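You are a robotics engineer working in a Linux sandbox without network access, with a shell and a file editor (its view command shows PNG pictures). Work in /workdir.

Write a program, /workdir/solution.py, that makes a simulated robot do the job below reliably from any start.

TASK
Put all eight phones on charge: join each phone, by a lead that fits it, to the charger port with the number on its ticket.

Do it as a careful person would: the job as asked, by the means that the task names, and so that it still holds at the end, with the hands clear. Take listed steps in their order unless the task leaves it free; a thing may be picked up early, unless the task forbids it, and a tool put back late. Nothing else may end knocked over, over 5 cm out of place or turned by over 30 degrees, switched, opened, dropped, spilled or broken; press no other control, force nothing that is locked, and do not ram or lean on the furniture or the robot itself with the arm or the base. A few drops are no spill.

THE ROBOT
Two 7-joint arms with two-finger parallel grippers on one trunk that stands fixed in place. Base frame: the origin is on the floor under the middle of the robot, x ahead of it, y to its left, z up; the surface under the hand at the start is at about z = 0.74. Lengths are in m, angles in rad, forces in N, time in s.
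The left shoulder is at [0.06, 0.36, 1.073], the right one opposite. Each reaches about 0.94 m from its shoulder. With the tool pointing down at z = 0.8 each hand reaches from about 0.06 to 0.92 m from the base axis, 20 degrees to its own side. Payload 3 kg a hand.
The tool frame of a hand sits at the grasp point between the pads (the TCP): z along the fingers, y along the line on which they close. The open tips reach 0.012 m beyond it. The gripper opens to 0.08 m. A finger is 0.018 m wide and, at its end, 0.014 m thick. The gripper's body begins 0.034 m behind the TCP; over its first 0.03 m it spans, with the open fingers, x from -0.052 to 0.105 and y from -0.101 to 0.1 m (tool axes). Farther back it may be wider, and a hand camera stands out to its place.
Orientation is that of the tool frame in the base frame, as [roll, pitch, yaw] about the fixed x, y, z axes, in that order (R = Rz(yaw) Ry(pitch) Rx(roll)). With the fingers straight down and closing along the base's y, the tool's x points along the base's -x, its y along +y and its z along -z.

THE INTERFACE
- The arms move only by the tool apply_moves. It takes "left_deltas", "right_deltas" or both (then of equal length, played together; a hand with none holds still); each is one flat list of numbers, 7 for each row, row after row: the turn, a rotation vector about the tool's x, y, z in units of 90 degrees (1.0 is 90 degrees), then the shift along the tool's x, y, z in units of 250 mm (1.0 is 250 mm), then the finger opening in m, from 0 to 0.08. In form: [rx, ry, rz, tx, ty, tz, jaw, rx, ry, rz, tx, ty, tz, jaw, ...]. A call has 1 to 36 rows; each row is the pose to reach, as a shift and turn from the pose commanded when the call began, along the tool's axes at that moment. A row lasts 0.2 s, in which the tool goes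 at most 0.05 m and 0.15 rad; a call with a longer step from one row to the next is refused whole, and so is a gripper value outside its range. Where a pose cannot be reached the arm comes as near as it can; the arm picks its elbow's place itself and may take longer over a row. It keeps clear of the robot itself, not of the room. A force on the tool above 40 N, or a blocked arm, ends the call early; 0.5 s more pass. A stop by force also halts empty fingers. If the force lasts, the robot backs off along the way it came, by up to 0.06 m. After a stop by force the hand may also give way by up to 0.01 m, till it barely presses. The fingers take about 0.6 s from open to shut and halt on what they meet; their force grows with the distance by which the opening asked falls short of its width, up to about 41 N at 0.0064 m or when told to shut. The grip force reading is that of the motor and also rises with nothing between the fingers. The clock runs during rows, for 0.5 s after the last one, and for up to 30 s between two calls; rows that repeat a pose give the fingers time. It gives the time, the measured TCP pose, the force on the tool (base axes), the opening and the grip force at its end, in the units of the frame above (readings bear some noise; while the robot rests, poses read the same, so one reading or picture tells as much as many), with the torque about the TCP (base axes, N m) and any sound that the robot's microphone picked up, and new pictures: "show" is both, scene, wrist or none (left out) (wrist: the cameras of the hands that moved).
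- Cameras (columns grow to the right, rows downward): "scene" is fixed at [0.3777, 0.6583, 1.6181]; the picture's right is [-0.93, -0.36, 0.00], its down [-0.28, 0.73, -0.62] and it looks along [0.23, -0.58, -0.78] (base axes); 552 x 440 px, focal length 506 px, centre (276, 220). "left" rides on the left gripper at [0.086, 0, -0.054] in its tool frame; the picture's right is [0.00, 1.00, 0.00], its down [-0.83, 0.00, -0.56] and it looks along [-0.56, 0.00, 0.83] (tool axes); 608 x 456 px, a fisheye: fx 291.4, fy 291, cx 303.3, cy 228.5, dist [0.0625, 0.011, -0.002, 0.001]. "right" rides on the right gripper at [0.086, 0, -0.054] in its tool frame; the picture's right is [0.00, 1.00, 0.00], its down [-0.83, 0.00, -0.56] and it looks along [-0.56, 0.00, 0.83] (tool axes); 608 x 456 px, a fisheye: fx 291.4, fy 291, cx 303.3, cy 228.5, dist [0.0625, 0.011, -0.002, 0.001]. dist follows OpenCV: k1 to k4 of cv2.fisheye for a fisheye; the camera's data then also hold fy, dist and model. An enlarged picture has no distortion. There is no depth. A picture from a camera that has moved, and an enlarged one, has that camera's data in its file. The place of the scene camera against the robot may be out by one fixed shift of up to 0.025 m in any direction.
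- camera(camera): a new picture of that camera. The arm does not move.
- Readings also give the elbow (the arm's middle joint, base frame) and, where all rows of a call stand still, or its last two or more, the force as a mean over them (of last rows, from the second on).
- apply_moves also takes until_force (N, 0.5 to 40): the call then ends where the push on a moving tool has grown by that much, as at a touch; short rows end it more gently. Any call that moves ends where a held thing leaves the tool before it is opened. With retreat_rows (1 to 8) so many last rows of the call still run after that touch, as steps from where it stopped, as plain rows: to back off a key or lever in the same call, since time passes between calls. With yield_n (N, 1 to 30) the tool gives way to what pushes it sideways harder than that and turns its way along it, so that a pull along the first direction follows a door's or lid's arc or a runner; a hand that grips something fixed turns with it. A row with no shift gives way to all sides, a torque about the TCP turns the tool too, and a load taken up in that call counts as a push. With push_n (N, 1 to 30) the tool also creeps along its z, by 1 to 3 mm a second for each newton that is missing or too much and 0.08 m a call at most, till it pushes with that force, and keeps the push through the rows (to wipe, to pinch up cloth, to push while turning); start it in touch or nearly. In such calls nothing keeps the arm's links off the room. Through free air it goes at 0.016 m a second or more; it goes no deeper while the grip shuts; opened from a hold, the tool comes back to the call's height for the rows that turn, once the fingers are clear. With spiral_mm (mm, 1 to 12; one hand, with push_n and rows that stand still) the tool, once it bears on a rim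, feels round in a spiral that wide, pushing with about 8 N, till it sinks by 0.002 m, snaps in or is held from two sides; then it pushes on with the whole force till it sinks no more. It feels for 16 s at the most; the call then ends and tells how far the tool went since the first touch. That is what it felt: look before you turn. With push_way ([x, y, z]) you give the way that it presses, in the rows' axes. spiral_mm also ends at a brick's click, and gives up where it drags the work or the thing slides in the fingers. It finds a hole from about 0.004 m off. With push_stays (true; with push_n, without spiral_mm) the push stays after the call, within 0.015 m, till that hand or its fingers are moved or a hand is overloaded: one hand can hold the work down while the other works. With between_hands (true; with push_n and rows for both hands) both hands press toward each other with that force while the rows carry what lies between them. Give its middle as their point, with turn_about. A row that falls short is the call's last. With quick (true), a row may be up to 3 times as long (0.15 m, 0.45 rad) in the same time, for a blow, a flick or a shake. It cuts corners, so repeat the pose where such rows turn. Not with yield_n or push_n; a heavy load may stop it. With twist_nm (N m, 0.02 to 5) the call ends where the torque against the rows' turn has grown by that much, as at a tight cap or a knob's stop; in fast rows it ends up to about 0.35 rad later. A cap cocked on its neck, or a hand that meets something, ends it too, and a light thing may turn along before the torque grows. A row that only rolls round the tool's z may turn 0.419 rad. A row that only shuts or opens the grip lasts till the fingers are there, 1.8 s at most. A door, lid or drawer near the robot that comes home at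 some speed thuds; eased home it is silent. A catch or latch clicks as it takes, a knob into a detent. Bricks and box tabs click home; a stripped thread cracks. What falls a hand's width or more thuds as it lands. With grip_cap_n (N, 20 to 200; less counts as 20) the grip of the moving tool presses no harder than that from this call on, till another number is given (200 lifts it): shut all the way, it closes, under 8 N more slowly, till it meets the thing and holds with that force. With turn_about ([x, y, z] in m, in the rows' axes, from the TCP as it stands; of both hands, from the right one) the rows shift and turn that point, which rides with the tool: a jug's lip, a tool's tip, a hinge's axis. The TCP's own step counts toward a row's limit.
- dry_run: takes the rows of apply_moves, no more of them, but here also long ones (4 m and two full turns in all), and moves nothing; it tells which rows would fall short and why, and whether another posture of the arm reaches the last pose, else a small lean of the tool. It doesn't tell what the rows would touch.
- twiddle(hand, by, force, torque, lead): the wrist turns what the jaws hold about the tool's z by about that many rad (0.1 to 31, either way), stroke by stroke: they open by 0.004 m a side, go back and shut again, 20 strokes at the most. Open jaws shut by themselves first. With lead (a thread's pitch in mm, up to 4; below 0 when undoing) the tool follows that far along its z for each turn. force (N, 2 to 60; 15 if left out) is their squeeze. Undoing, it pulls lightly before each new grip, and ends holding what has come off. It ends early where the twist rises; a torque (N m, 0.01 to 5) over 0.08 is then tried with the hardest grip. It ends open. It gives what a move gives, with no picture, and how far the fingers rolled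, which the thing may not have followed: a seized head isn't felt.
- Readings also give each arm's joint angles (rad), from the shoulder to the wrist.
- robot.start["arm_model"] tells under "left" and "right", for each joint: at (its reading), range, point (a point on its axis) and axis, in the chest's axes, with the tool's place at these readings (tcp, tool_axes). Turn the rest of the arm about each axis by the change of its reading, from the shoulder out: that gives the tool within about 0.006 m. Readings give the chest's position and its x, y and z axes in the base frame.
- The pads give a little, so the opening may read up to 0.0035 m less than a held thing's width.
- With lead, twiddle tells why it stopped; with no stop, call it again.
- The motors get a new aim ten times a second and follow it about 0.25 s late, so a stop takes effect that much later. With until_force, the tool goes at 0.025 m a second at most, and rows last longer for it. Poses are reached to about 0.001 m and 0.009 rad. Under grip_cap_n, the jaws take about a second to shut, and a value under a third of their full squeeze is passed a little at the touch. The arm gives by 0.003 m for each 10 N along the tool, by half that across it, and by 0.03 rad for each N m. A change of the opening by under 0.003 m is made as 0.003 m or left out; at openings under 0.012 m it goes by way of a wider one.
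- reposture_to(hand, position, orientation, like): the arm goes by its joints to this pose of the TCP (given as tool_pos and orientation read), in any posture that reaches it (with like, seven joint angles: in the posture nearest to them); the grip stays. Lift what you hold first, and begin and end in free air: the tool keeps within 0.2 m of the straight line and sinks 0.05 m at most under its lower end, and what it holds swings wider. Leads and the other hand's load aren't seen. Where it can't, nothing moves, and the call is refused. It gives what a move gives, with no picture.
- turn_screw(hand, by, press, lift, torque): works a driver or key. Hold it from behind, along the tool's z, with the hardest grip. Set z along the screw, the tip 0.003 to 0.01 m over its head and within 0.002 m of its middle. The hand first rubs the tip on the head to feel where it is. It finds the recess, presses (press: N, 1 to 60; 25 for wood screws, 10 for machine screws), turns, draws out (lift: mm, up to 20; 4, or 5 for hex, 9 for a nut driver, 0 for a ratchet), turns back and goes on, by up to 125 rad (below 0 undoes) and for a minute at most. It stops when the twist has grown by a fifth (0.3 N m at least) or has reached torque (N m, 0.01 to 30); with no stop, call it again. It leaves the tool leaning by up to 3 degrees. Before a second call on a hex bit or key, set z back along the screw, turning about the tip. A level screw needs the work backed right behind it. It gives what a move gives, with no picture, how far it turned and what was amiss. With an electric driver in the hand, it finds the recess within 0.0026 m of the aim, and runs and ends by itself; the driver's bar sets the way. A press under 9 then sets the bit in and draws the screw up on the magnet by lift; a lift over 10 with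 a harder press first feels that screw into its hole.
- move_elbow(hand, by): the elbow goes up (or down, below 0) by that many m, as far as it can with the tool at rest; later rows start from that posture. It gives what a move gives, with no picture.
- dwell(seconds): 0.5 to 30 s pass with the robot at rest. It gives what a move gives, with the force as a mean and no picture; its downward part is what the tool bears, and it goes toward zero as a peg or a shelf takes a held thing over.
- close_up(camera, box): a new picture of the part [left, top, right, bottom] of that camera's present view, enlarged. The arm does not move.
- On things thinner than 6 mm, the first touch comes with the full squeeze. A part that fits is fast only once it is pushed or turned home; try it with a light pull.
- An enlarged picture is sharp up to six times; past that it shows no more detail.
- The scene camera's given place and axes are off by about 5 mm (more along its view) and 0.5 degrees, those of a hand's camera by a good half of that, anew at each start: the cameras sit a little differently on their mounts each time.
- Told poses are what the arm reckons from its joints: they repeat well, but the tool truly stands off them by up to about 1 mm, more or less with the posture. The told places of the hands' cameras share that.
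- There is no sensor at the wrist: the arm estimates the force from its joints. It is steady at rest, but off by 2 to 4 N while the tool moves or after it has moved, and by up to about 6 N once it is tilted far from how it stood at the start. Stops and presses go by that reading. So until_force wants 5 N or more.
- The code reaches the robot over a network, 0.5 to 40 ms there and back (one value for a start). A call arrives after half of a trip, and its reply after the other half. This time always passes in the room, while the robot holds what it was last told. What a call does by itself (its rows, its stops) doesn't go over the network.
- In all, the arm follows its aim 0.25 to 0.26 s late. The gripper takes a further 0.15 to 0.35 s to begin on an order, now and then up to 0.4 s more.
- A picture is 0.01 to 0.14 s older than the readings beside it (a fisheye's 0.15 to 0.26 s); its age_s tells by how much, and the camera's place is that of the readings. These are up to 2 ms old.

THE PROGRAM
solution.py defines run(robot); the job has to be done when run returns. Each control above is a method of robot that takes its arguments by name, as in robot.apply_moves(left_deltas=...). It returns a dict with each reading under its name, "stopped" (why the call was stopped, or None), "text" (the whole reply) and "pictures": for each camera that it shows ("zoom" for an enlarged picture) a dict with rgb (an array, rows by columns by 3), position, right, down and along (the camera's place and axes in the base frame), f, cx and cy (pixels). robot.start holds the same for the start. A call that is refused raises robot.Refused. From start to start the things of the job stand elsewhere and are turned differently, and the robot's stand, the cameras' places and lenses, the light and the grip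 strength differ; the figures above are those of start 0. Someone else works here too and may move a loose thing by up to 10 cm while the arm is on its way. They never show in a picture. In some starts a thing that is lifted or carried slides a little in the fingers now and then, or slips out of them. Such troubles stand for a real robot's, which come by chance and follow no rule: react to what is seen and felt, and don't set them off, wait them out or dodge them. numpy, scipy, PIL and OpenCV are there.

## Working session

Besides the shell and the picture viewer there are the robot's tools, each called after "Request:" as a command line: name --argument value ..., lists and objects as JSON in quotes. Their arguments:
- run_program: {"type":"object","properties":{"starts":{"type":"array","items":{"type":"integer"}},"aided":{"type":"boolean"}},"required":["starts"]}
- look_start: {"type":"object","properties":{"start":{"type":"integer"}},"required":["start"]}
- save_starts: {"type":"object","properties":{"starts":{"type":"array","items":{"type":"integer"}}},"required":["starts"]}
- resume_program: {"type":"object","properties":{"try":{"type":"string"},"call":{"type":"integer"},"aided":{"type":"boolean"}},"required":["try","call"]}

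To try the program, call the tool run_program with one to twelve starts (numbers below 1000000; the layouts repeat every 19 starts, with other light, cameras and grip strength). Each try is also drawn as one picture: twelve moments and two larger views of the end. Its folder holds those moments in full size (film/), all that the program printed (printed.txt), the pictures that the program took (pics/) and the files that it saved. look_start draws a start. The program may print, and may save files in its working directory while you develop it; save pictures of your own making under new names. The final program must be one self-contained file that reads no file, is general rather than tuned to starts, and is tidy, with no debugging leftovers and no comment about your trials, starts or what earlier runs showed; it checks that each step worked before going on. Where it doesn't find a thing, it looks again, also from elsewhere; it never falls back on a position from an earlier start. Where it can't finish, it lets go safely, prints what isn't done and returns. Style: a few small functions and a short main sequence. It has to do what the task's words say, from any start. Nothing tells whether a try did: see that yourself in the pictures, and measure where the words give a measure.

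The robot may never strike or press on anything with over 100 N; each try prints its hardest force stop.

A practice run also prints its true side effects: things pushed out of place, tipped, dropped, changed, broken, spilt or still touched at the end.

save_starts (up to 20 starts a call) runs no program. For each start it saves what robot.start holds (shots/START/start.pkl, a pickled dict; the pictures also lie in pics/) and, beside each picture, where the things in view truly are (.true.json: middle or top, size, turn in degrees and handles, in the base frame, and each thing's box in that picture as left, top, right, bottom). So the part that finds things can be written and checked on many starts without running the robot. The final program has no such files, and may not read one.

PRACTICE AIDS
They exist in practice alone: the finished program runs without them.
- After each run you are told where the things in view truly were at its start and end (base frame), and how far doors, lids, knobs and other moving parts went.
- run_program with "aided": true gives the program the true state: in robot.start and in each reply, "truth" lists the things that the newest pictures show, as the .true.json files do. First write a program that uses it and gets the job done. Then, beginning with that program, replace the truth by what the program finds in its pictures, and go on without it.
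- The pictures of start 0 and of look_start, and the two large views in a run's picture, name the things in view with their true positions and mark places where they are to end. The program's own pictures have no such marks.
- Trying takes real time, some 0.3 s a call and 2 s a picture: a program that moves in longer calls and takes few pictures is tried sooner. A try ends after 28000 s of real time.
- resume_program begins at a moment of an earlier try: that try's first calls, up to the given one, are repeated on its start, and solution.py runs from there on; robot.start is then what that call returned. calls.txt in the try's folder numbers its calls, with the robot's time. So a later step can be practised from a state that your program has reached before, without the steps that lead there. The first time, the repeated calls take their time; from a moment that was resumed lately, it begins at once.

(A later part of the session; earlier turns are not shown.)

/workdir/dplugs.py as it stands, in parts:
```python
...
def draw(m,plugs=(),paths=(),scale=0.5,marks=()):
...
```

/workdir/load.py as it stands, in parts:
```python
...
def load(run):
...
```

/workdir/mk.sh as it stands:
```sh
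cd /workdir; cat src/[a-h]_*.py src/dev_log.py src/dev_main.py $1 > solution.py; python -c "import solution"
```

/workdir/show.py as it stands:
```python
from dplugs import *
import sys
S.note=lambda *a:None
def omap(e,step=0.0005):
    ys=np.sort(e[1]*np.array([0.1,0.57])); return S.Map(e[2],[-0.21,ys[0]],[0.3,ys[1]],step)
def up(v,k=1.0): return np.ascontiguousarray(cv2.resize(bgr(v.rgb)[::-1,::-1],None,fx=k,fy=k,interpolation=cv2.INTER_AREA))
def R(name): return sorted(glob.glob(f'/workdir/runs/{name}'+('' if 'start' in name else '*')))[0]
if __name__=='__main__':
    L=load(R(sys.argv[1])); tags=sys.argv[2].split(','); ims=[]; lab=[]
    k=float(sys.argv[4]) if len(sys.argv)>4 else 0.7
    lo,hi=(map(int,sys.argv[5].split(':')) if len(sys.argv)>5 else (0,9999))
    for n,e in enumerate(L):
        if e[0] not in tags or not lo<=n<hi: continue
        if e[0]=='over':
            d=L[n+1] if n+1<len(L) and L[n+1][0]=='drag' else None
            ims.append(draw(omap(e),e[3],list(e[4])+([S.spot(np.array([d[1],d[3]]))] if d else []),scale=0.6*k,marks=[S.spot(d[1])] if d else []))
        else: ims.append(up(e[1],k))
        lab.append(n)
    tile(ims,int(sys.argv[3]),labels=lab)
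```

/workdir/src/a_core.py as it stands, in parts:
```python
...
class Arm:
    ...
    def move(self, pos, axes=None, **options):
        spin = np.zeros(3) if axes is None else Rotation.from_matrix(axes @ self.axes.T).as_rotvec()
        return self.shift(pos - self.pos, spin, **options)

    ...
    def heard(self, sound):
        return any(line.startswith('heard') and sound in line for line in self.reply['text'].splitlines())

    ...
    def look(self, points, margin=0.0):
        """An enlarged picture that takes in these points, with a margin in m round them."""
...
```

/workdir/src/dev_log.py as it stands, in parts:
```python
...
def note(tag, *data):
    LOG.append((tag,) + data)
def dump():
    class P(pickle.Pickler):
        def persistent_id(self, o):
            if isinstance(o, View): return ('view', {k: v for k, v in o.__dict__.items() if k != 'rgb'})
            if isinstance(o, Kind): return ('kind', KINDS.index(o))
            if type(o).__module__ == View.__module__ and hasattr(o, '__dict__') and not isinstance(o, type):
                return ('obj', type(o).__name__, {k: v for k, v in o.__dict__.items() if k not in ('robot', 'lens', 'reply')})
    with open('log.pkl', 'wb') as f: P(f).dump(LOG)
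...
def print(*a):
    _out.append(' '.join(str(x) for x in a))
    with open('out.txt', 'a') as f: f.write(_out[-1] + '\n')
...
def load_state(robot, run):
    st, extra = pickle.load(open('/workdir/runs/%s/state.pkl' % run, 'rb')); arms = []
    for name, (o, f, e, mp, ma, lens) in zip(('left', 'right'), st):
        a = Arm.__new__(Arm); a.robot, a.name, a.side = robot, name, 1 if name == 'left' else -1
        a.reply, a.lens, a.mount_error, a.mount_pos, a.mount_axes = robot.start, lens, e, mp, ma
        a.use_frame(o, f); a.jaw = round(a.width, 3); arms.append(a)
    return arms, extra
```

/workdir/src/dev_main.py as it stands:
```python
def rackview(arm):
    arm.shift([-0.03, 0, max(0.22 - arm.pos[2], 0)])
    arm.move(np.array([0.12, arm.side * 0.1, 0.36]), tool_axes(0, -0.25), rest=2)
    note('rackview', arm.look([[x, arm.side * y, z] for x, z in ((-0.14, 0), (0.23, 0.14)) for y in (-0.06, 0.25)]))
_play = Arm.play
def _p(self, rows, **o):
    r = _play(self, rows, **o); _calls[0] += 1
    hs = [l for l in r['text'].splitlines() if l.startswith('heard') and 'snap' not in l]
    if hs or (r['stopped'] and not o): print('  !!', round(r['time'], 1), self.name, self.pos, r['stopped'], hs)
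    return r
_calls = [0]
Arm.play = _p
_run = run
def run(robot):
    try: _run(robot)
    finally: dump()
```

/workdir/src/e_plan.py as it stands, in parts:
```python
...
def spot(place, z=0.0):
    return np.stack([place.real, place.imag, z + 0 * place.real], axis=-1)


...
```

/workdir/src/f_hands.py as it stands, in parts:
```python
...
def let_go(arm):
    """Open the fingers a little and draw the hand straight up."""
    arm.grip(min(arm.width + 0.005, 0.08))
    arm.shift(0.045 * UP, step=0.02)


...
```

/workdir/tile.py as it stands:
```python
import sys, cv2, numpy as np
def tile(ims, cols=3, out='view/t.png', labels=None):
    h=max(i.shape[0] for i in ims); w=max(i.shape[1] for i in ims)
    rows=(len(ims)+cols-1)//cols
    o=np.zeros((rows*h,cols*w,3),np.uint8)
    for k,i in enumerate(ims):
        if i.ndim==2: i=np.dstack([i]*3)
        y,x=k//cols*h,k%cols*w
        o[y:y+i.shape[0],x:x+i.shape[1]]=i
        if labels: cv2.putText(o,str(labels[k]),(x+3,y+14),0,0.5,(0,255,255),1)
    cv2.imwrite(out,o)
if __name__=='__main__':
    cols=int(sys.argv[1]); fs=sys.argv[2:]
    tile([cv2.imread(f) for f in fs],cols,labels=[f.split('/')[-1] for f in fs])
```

View /workdir/view/t.png

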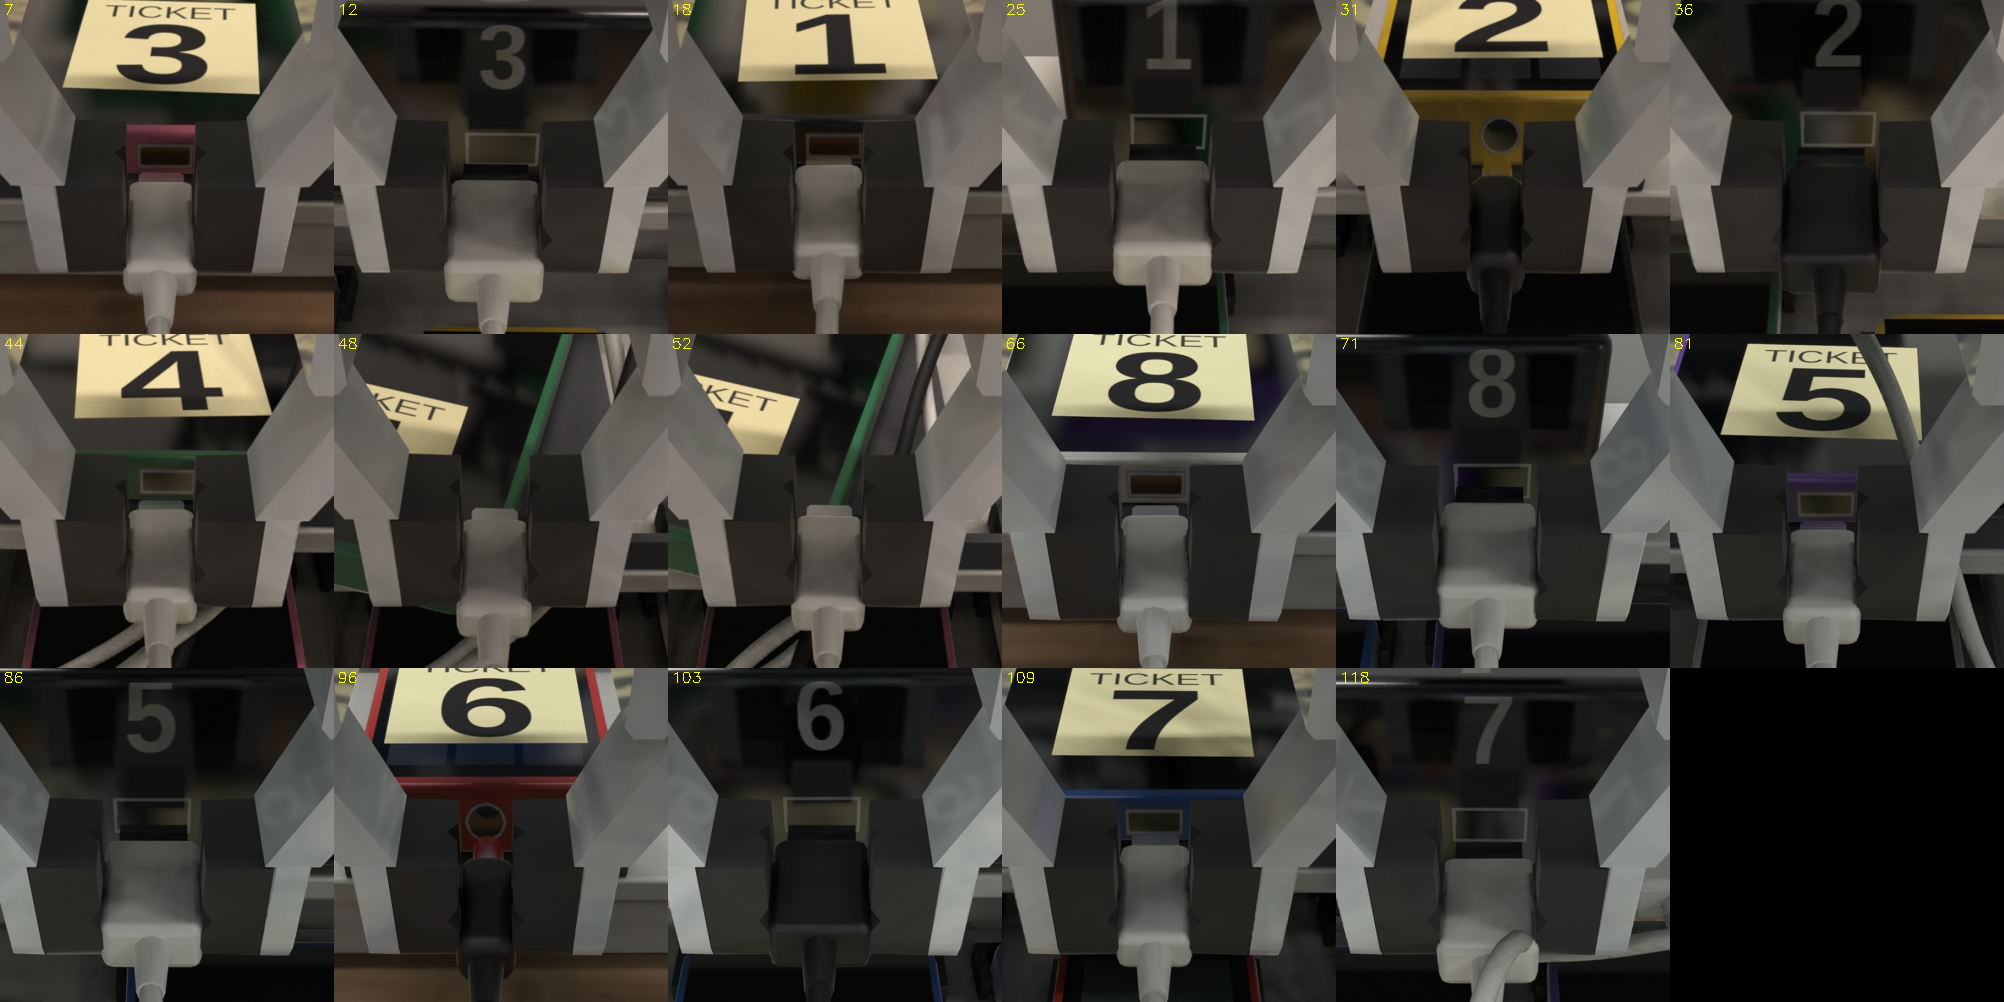

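```bash
cd /workdir && sed -n '/== done 2/,/phone 8/p' runs/013_start0/out.txt | cut -c1-220 | head -24; grep -n 'push_n' runs/013_start0/calls.txt | cut -c1-250 | sed -n 6,9p; python -c "
from show import *
L=load(R('013'))
tile([up(L[38][1],1.5), cv2.resize(cv2.imread('runs/013_start0/film/08_582s.png'),None,fx=1.5,fy=1.5), up(L[3][1],1), up(L[44][1],1)],2)
"
```

```text
== done 2 281
choices [(np.float64(1.0), array([0.1404, 0.2556]), 1)]
drag plan (np.float64(2.1003631585053055), 45, np.complex128(-0.13+0.35999999999999993j), np.float64(1.8769625979604256), np.complex128(-0.05123723377154319+0.23225720591076848j), np.float64(1.0769625979604256))
cable 0.012499999999999954 0.0017
choices [(np.float64(0.0), array([0.055 , 0.2765]), 0)]
close C [-0.0006 -0.0001  0.    ] -0.004 4.3 3.7 [0.003, 0.003]
down [-0.0002 -0.0005  0.0006] [0.8998 0.3006 0.5   ] False
width 0.0107
port [ 0.      0.0004 -0.    ] 0.23 [-0.0074  0.0007  0.0002] 0.0107
touch True [0.0008 0.0001 0.0003] False
push  [0.0045 0.0012 0.008 ] False
the C plug did not snap in; looking again
choices [(np.float64(0.0), array([0.0907, 0.3383]), 0)]
close C [ 0.0001 -0.0004  0.    ] -0.001 4.5 4.4 [0.003, 0.0012]
down [ 0.0007 -0.0005  0.0029] [0.6    0.0004 1.9   ] True
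width 0.0107
port [ 0.    -0.005 -0.005] 0.0 [-0.0079 -0.0013  0.008 ] 0.0107
touch True [-0.0042 -0.001   0.0081] False
push  [ 0.0741 -0.0012  0.0113] False
the C plug did not snap in; looking again
choices [(np.float64(0.0), array([0.1194, 0.3401]), 0)]
close C [-0.0002 -0.0002  0.    ] 0.0 4.4 4.3 [0.003, 0.003]
down [ 0.     -0.0003  0.0027] [ 0.7001 -0.0995  1.5   ] True
width 0.0107
```

View /workdir/view/t.png

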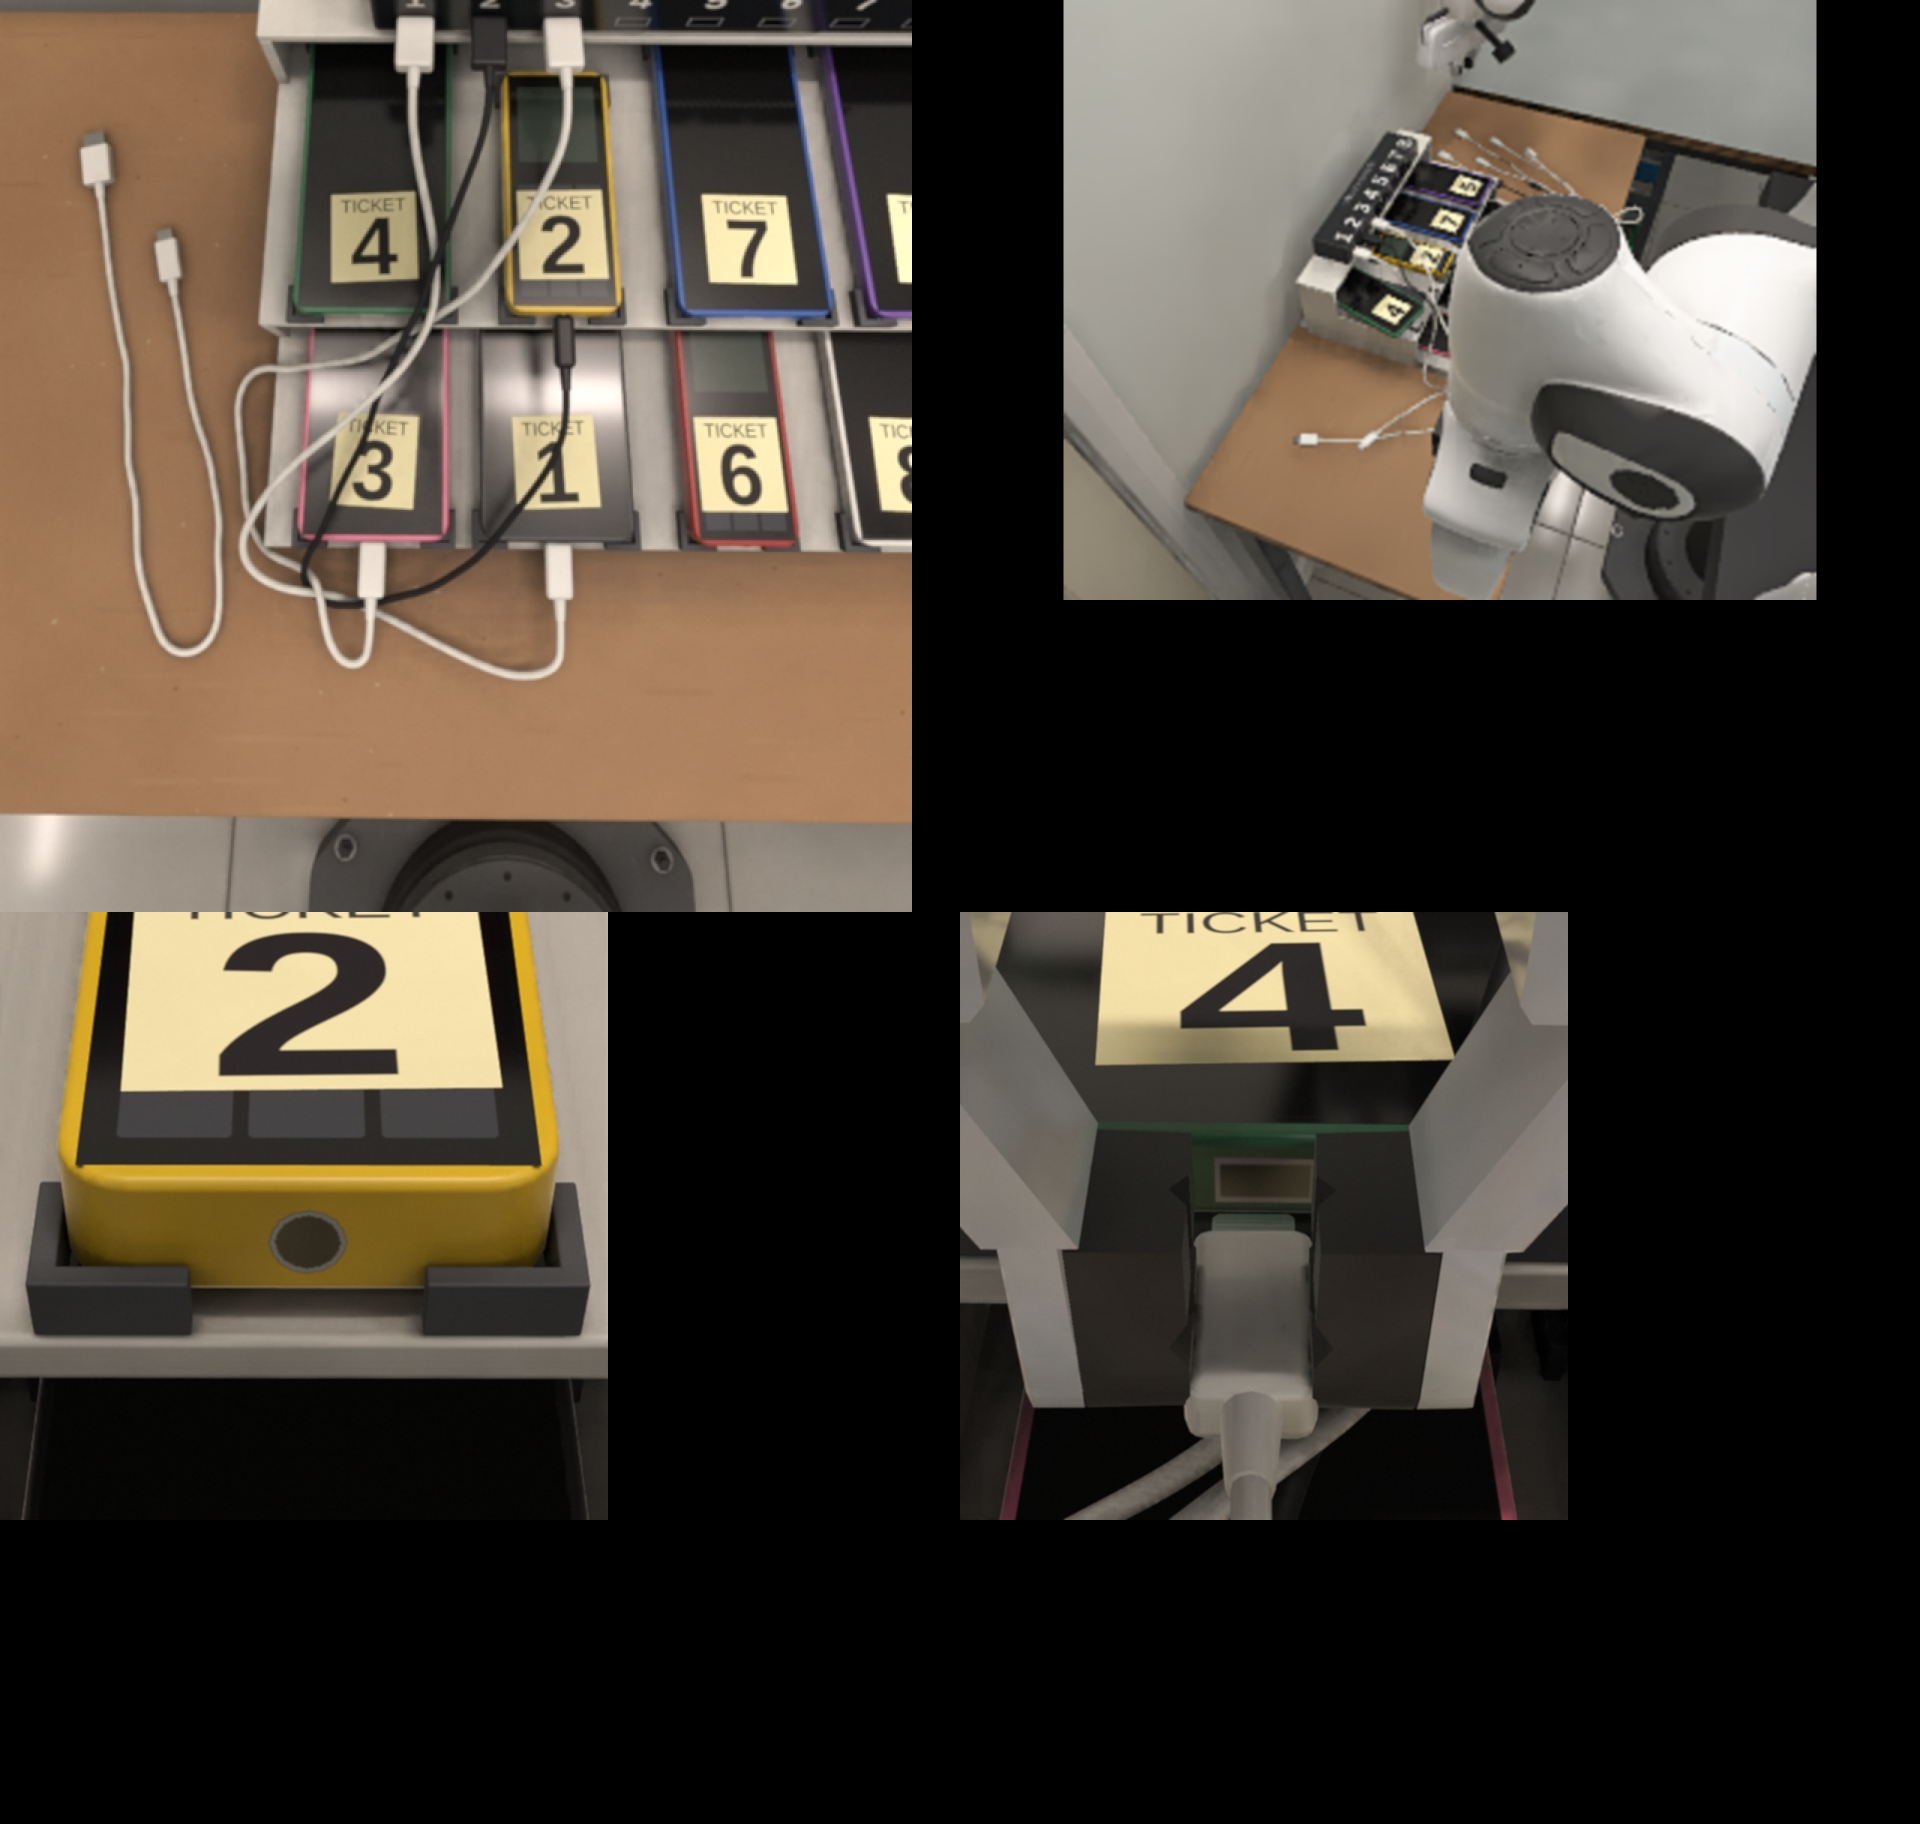

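```bash
cd /workdir && grep -E '^(port|touch|push|down|width)' runs/013_start0/out.txt | paste -sd' ' | sed 's/down/\ndown/g' | sed 's/  */ /g; s/ it sank and bears again, or i/sank/' | cut -c1-230; sed -n 1,3p runs/013_start0/calls.txt | cut -c1-200; awk -F'[ \t]+' '$0 ~ /(31[0-9]|32[0-9]|33[0-9]|34[0-9])\.[0-9] s/' runs/013_start0/calls.txt | cut -c1-120 | head -40
```

```text
down [ 0.0001 -0.0005 0.0027] [1.4997 0.501 2.4 ] True width 0.0107 port [ 0. -0.0001 0.0005] 0.69 [-0.0068 -0.0004 0.0005] 0.0107 touch True [-0.0026 -0.0003 0.001 ] False pushsanks [ 0.0063 -0.0008 0.0011] True 
down [-0.0003 -0.0004 0.0028] [1.1997 0.5008 2.1 ] True width 0.0148 port [ 0. -0.0005 -0.0006] 0.31 [-0.0069 0.0001 0.0003] 0.0148 touch True [0.0002 0.0003 0.0004] False pushsanks [ 0.0104 -0.0014 0.0006] True 
down [-0.0001 0.0001 0.0001] [0.8 0.0005 0.9 ] False width 0.011 port [0. 0.0001 0.0002] 0.58 [-0.007 0.0001 0.0008] 0.011 touch True [-0.001 0.0005 -0.0007] False pushsanks [ 0.0054 -0.0017 0.0004] True 
down [-0. -0. -0.0001] [ 0.2003 -0.4999 0.3 ] False width 0.0151 port [ 0. -0.0003 -0.0003] 0.32 [-0.0073 -0. -0.0006] 0.0151 touch True [ 0.0035 -0.0008 -0.0004] False pushsanks [ 0.0088 -0.0007 0. ] True 
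down [ 0.0003 -0. 0.0029] [-0.2999 -0.1002 1.8 ] True width 0.0084 port [ 0. -0. 0.0009] 0.22 [-0.0076 -0.0005 -0.0001] 0.0084 touch True [ 0.0022 -0.0002 0.0007] False pushsanks [ 0.0109 -0.0006 0.0017] True 
down [ 0.0005 -0.0001 -0.0004] [ 0.1005 -0.7999 1.6 ] False width 0.0151 port [ 0. -0.0004 -0.0005] 0.32 [-0.0081 0.0002 -0.0005] 0.0151 touch True [ 0.002 -0.0003 0.0001] False pushsanks [ 0.0104 -0.0014 0.0003] True 
down [-0.0002 -0.0005 0.0006] [0.8998 0.3006 0.5 ] False width 0.0107 port [ 0. 0.0004 -0. ] 0.23 [-0.0074 0.0007 0.0002] 0.0107 touch True [0.0008 0.0001 0.0003] False push [0.0045 0.0012 0.008 ] False 
down [ 0.0007 -0.0005 0.0029] [0.6 0.0004 1.9 ] True width 0.0107 port [ 0. -0.005 -0.005] 0.0 [-0.0079 -0.0013 0.008 ] 0.0107 touch True [-0.0042 -0.001 0.0081] False push [ 0.0741 -0.0012 0.0113] False 
down [ 0. -0.0003 0.0027] [ 0.7001 -0.0995 1.5 ] True width 0.0107 port [ 0. -0.005 -0.005] 0.0 [-0.0081 -0.001 0.0096] 0.0107 touch True [-0.0071 0.0003 0.0095] False push [ 0.0725 -0.0003 0.0126] False 
down [-0.0011 -0.0007 -0.0001] [0.9996 0.6007 0.2 ] False width 0.0107 port [0. 0.0001 0.0001] 0.72 [-0.0069 -0.0003 -0.0006] 0.0107 touch True [-0.0012 0.0001 0.0005] False push :sank [ 0.0068 -0.0004 0.0012] True 
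down [-0.0004 -0. -0.0003] [-0.2994 -0.9002 1.8 ] False width 0.0151 port [ 0. 0.0004 -0.0021] 0.4 [-0.007 0.0003 0.0005] 0.0151 touch True [ 0.0018 0.0001 -0.0003] False push :sank [ 0.0079 -0.0003 0.0005] True 
down [ 0.001 -0.0001 0.0022] [ 2.0007 -1.0987 5.9 ] False width 0.011 port [ 0. 0.0001 -0.0001] 0.34 [-0.0064 -0. -0.0001] 0.0107 touch True [ 0.0012 -0.0004 -0. ] False push :sank [0.0063 0.0002 0.0004] True 
down [ 0.0002 -0.0006 -0.0001] [ 1.9001 -0.0987 0.9 ] False width 0.0151 port [ 0. -0.0001 -0.0026] 0.3 [-0.0067 -0.0008 0. ] 0.0151 touch True [ 0.0024 -0.0002 -0.0003] False push :sank [ 0.0073 -0.0001 -0.0004] True 
down [0.0006 0. 0.0027] [-0.1981 -2.8001 4.1 ] True width 0.0084 port [0. 0.0002 0.0001] 0.27 [-0.0069 -0.0007 -0.0003] 0.0081 touch True [-0.0004 -0.0004 0.0002] False push :sank [ 0.0096 -0.0005 0.0014] True 
down [-0.0002 -0.0005 -0.0005] [-0.3989 -1.6003 0.3 ] False width 0.0151 port [ 0. 0.0001 -0.0028] 0.21 [-0.0072 -0.0003 0.0001] 0.0151 touch True [ 0.0028 -0. -0.0009] False push :sank [ 0.01 -0.0002 -0.0002] True 
down [-0.0001 -0.0007 -0.0005] [-0.2994 -0.9002 1.8 ] False width 0.011 port [ 0. 0.0003 -0.0004] 0.47 [-0.0072 -0.0002 0.0001] 0.011 touch True [ 0.0016 -0. -0.0006] False push :sank [ 0.0067 -0.0006 0.0006] True 
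down [ 0.0007 -0.0008 0.01 ] [ 0.6003 -0.4996 4.6 ] True 
down [0.0009 0.0002 0.0075] [ 0.9011 -1.6994 1.9 ] True 
down [-0.0003 0.0004 0.0023] [ 0.0008 -1.2 3.6 ] True width 0.0148 port [ 0. -0. -0.0002] 0.37 [-0.0076 -0.0005 -0.0005] 0.0148 touch True [ 0.0033 -0.0002 -0.0005] False push :sank [ 0.0097 -0.0003 0.001 ] True
1 1.3 s apply_moves
2 3.5 s apply_moves
3 3.5 s close_up
237 314.6 s apply_moves
238 316.1 s apply_moves
239 316.1 s close_up
240 317.2 s apply_moves
241 318.6 s apply_moves
242 320.1 s apply_moves
243 321.0 s apply_moves
244 322.1 s apply_moves
245 322.1 s close_up
246 323.3 s apply_moves
247 324.8 s apply_moves
248 325.5 s apply_moves
249 327.2 s apply_moves
250 327.3 s close_up
251 328.6 s apply_moves
252 341.3 s apply_moves
253 342.7 s apply_moves
254 343.4 s apply_moves
255 345.3 s apply_moves
256 346.6 s apply_moves
257 347.6 s apply_moves
258 348.9 s apply_moves
259 349.8 s apply_moves
```

```bash
cd /workdir
cat > src/x_exp5.py <<'E'
def run(robot):
    try:
        arms,_=load_state(robot,'013_start0'); a=arms[0]; a.jaw=0
        at_face=a.pos-[-0.0074,0.0007,0.0002]; axes=a.axes
        for x in np.arange(-0.002,0.0125,0.001):
            a.move(at_face+[x,0,0],axes,rest=3)
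            print(round(x,4),a.pos-at_face,a.force,a.reply['left_torque'],a.reply['stopped'],a.heard('snap'))
            if a.heard('snap') or a.force[0]<-30: break
        note('port',a.look(a.pos + a.axes @ [-0.006, 0, 0.008], 0.026))
        let_go(a)
        note('port',a.look(at_face+[0.02,0,0],0.05))
    finally: dump()
E
sh mk.sh src/x_exp5.py
```

```text
(no output)
```

Request:
resume_program --try "013_start0" --call 249

```text
start 0: the program ran to its end; ended at 341 s after 12 calls; force stops 0; side effects: none; picture: runs/014_start0/film.png
truly, at the start (base frame, m): short white lead middle [0.493, 0.303, 0.742]; white usb a plug middle [0.651, 0.277, 0.744], turned -104.0 degrees; white usb c plug middle [0.578, 0.262, 0.743], turned -104.0 degrees; short white lead middle [0.606, -0.263, 0.743]; white usb a plug middle [0.757, -0.306, 0.744], turned -107.0 degrees; white usb c plug middle [0.684, -0.316, 0.743], turned -107.0 degrees; short black lead middle [0.517, 0.392, 0.742]; black usb a plug middle [0.677, 0.391, 0.744], turned -95.0 degrees; black round plug middle [0.609, 0.365, 0.745], turned -95.0 degrees; short white lead middle [0.598, -0.329, 0.742]; white usb a plug middle [0.75, -0.38, 0.744], turned -113.0 degrees; white usb c plug middle [0.676, -0.383, 0.743], turned -113.0 degrees; short white lead middle [0.629, 0.41, 0.743]; white usb a plug middle [0.777, 0.359, 0.744], turned -109.0 degrees; white usb c plug middle [0.704, 0.351, 0.743], turned -109.0 degrees; short black lead middle [0.481, -0.249, 0.742]
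truly, at the end (base frame, m): short white lead middle [0.588, 0.113, 0.794]; white usb a plug middle [0.735, 0.023, 0.876], turned -90.0 degrees; white usb c plug middle [0.512, 0.107, 0.77], turned -90.0 degrees; short white lead middle [0.606, -0.263, 0.743]; white usb a plug middle [0.757, -0.306, 0.744], turned -107.0 degrees; white usb c plug middle [0.684, -0.316, 0.743], turned -107.0 degrees; short black lead middle [0.575, 0.083, 0.808]; black usb a plug middle [0.735, 0.055, 0.876], turned -91.0 degrees; black round plug middle [0.613, 0.02, 0.822], turned -91.0 degrees; short white lead middle [0.598, -0.329, 0.742]; white usb a plug middle [0.75, -0.38, 0.744], turned -113.0 degrees; white usb c plug middle [0.676, -0.383, 0.743], turned -113.0 degrees; short white lead middle [0.559, 0.098, 0.799]; white usb a plug middle [0.735, 0.087, 0.876], turned -88.0 degrees; white usb c plug middle [0.512, 0.019, 0.769], turned -90.0 degrees; short black lead middle [0.481, -0.249, 0.742]
```

```bash
cd /workdir; cat runs/014*/out.txt
```

```text
-0.002 [-0.0016 -0.0006  0.0005] [-1.3001  0.0991  1.7   ] [-0.02, 0.08, -0.06] None False
-0.001 [-0.0014 -0.0001  0.0007] [-1.5999 -0.2011  3.3   ] [-0.12, -0.02, -0.11] None False
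0.0 [-0.0003 -0.0001  0.0004] [-2.7006  0.8982  4.8   ] [-0.07, -0.17, -0.11] None False
0.001 [ 0.     -0.0001  0.0005] [-5.3004  0.5965  5.5   ] [-0.05, -0.16, -0.11] None False
0.002 [ 0.0016 -0.0001  0.0005] [-8.102   2.9946  8.2   ] [-0.4, -0.02, -0.03] None False
0.003 [ 0.0024 -0.0002  0.0007] [-9.9016  2.3934  9.1   ] [-0.22, 0.08, -0.09] None False
0.004 [ 0.0036 -0.0003  0.    ] [-10.7004   0.5928   9.6   ] [-0.1, 0.01, 0.11] None False
0.005 [ 0.0048 -0.0005  0.0001] [-10.6999  -0.2072   9.7   ] [-0.1, 0.05, 0.14] None True
```

```bash
cd /workdir
python show.py 014 port 2 0.8
```

```text
(no output)
```

View /workdir/view/t.png

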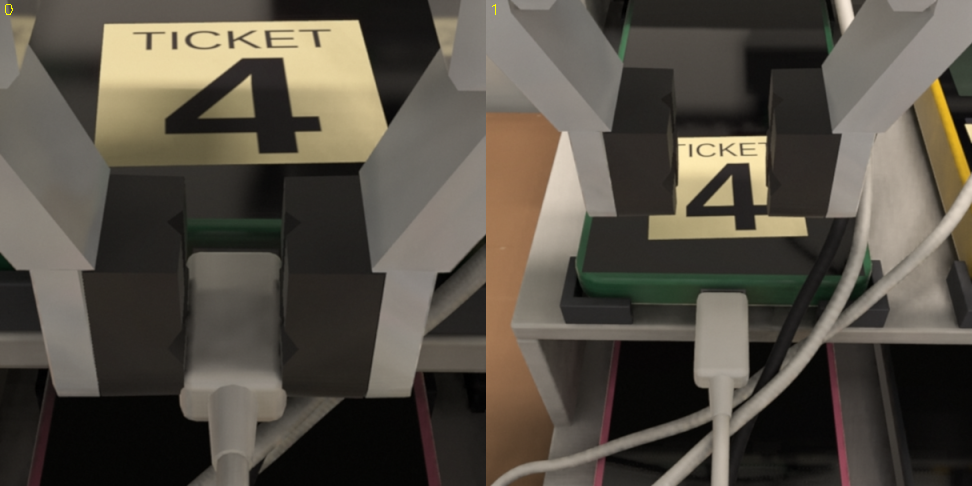

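```bash
cd /workdir && python -c "
from show import *
L=load(R('013'))
idx=[n for n,e in enumerate(L) if e[0]=='over']
sel=[39,41,53,55,57,106,110,112,114]
print(idx,[n for n,e in enumerate(L) if e[0]=='drag'])
ims=[];lab=[]
for n in idx:
    if n+1<len(L) and (L[n+1][0]=='drag' or L[n-1][0]=='drag') and (n<60 or n>97):
        e=L[n]; d=L[n+1] if L[n+1][0]=='drag' else None
        ims.append(draw(omap(e),e[3],list(e[4])+([S.spot(np.array([d[1],d[3]]))] if d else []),scale=0.42,marks=[S.spot(d[1])] if d else [])); lab.append(n)
tile(ims,5,labels=lab)
"; cat runs/013_start0/printed.txt | head -5 | cut -c1-300
```

```text
[4, 9, 15, 20, 22, 28, 33, 39, 41, 45, 49, 53, 55, 57, 63, 68, 74, 76, 78, 83, 89, 91, 93, 98, 100, 106, 111, 113, 115] [21, 40, 54, 56, 58, 75, 77, 90, 92, 99]
```

View /workdir/view/t.png

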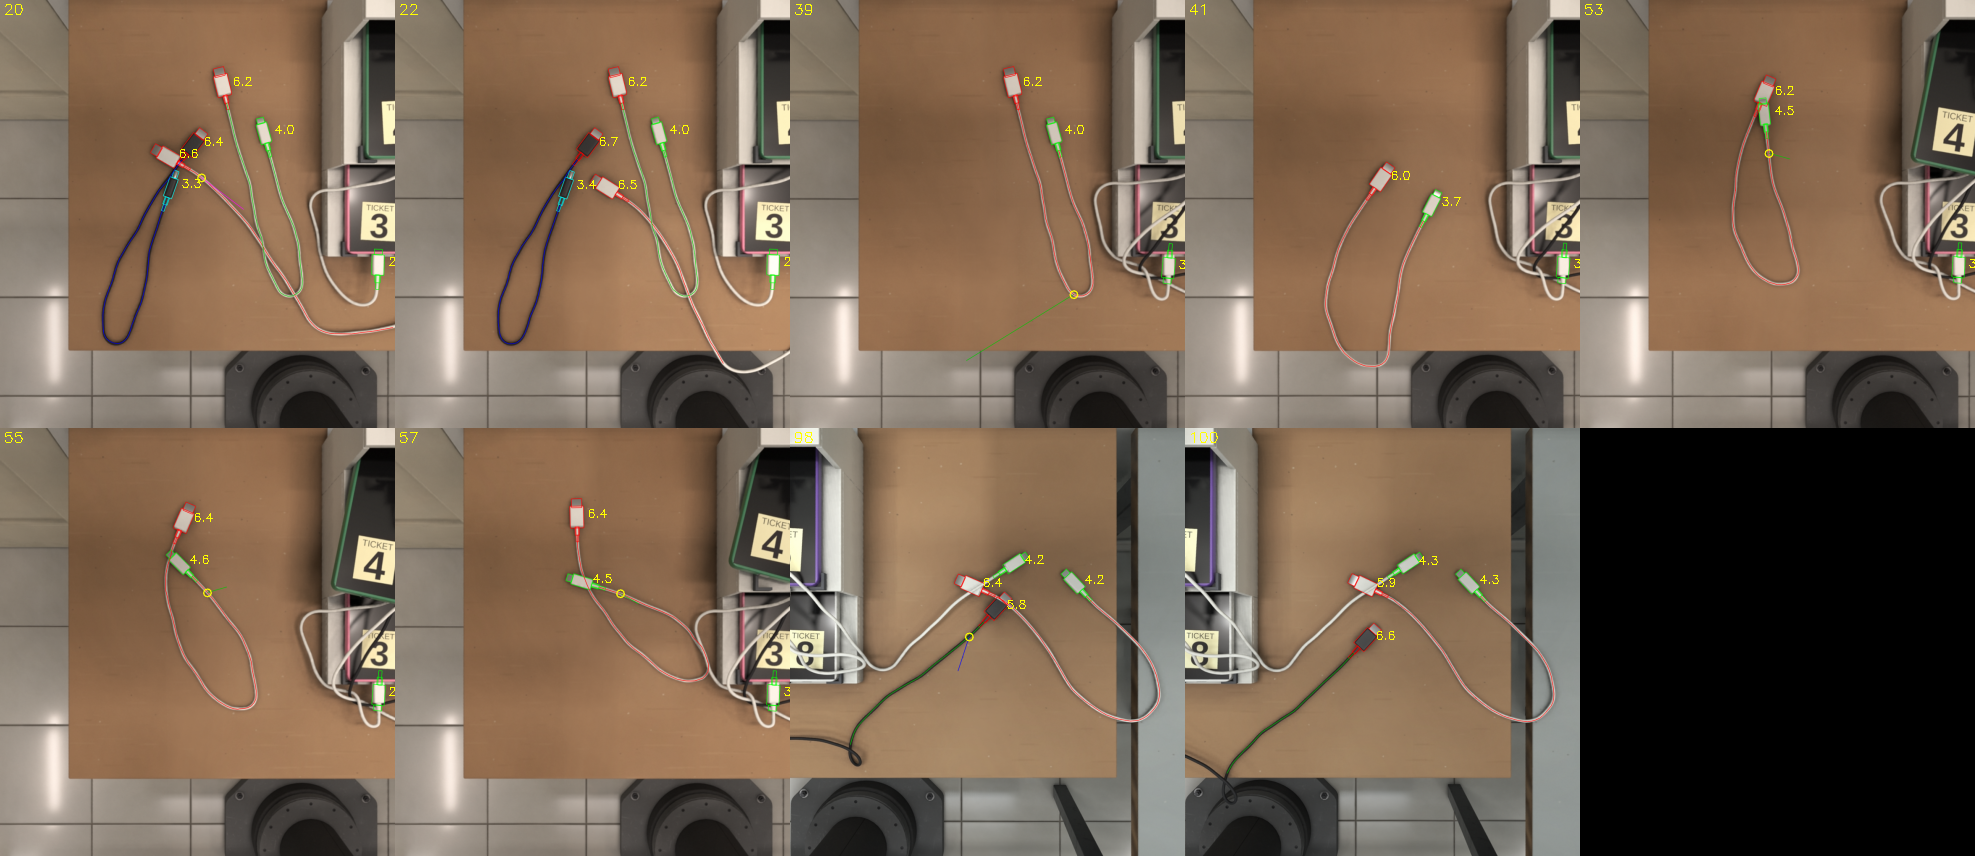

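```bash
cd /workdir && ls shots | head -3; python -c "
import cv2,glob
from tile import tile
ims=[cv2.imread(sorted(glob.glob(f'shots/{i}/pics/*scene.png'))[0]) for i in (0,3,7,12)]+[cv2.imread(sorted(glob.glob(f'shots/{i}/pics/*right.png'))[0]) for i in (0,3)]
tile(ims,3)"
```

```text
0
1
10
```

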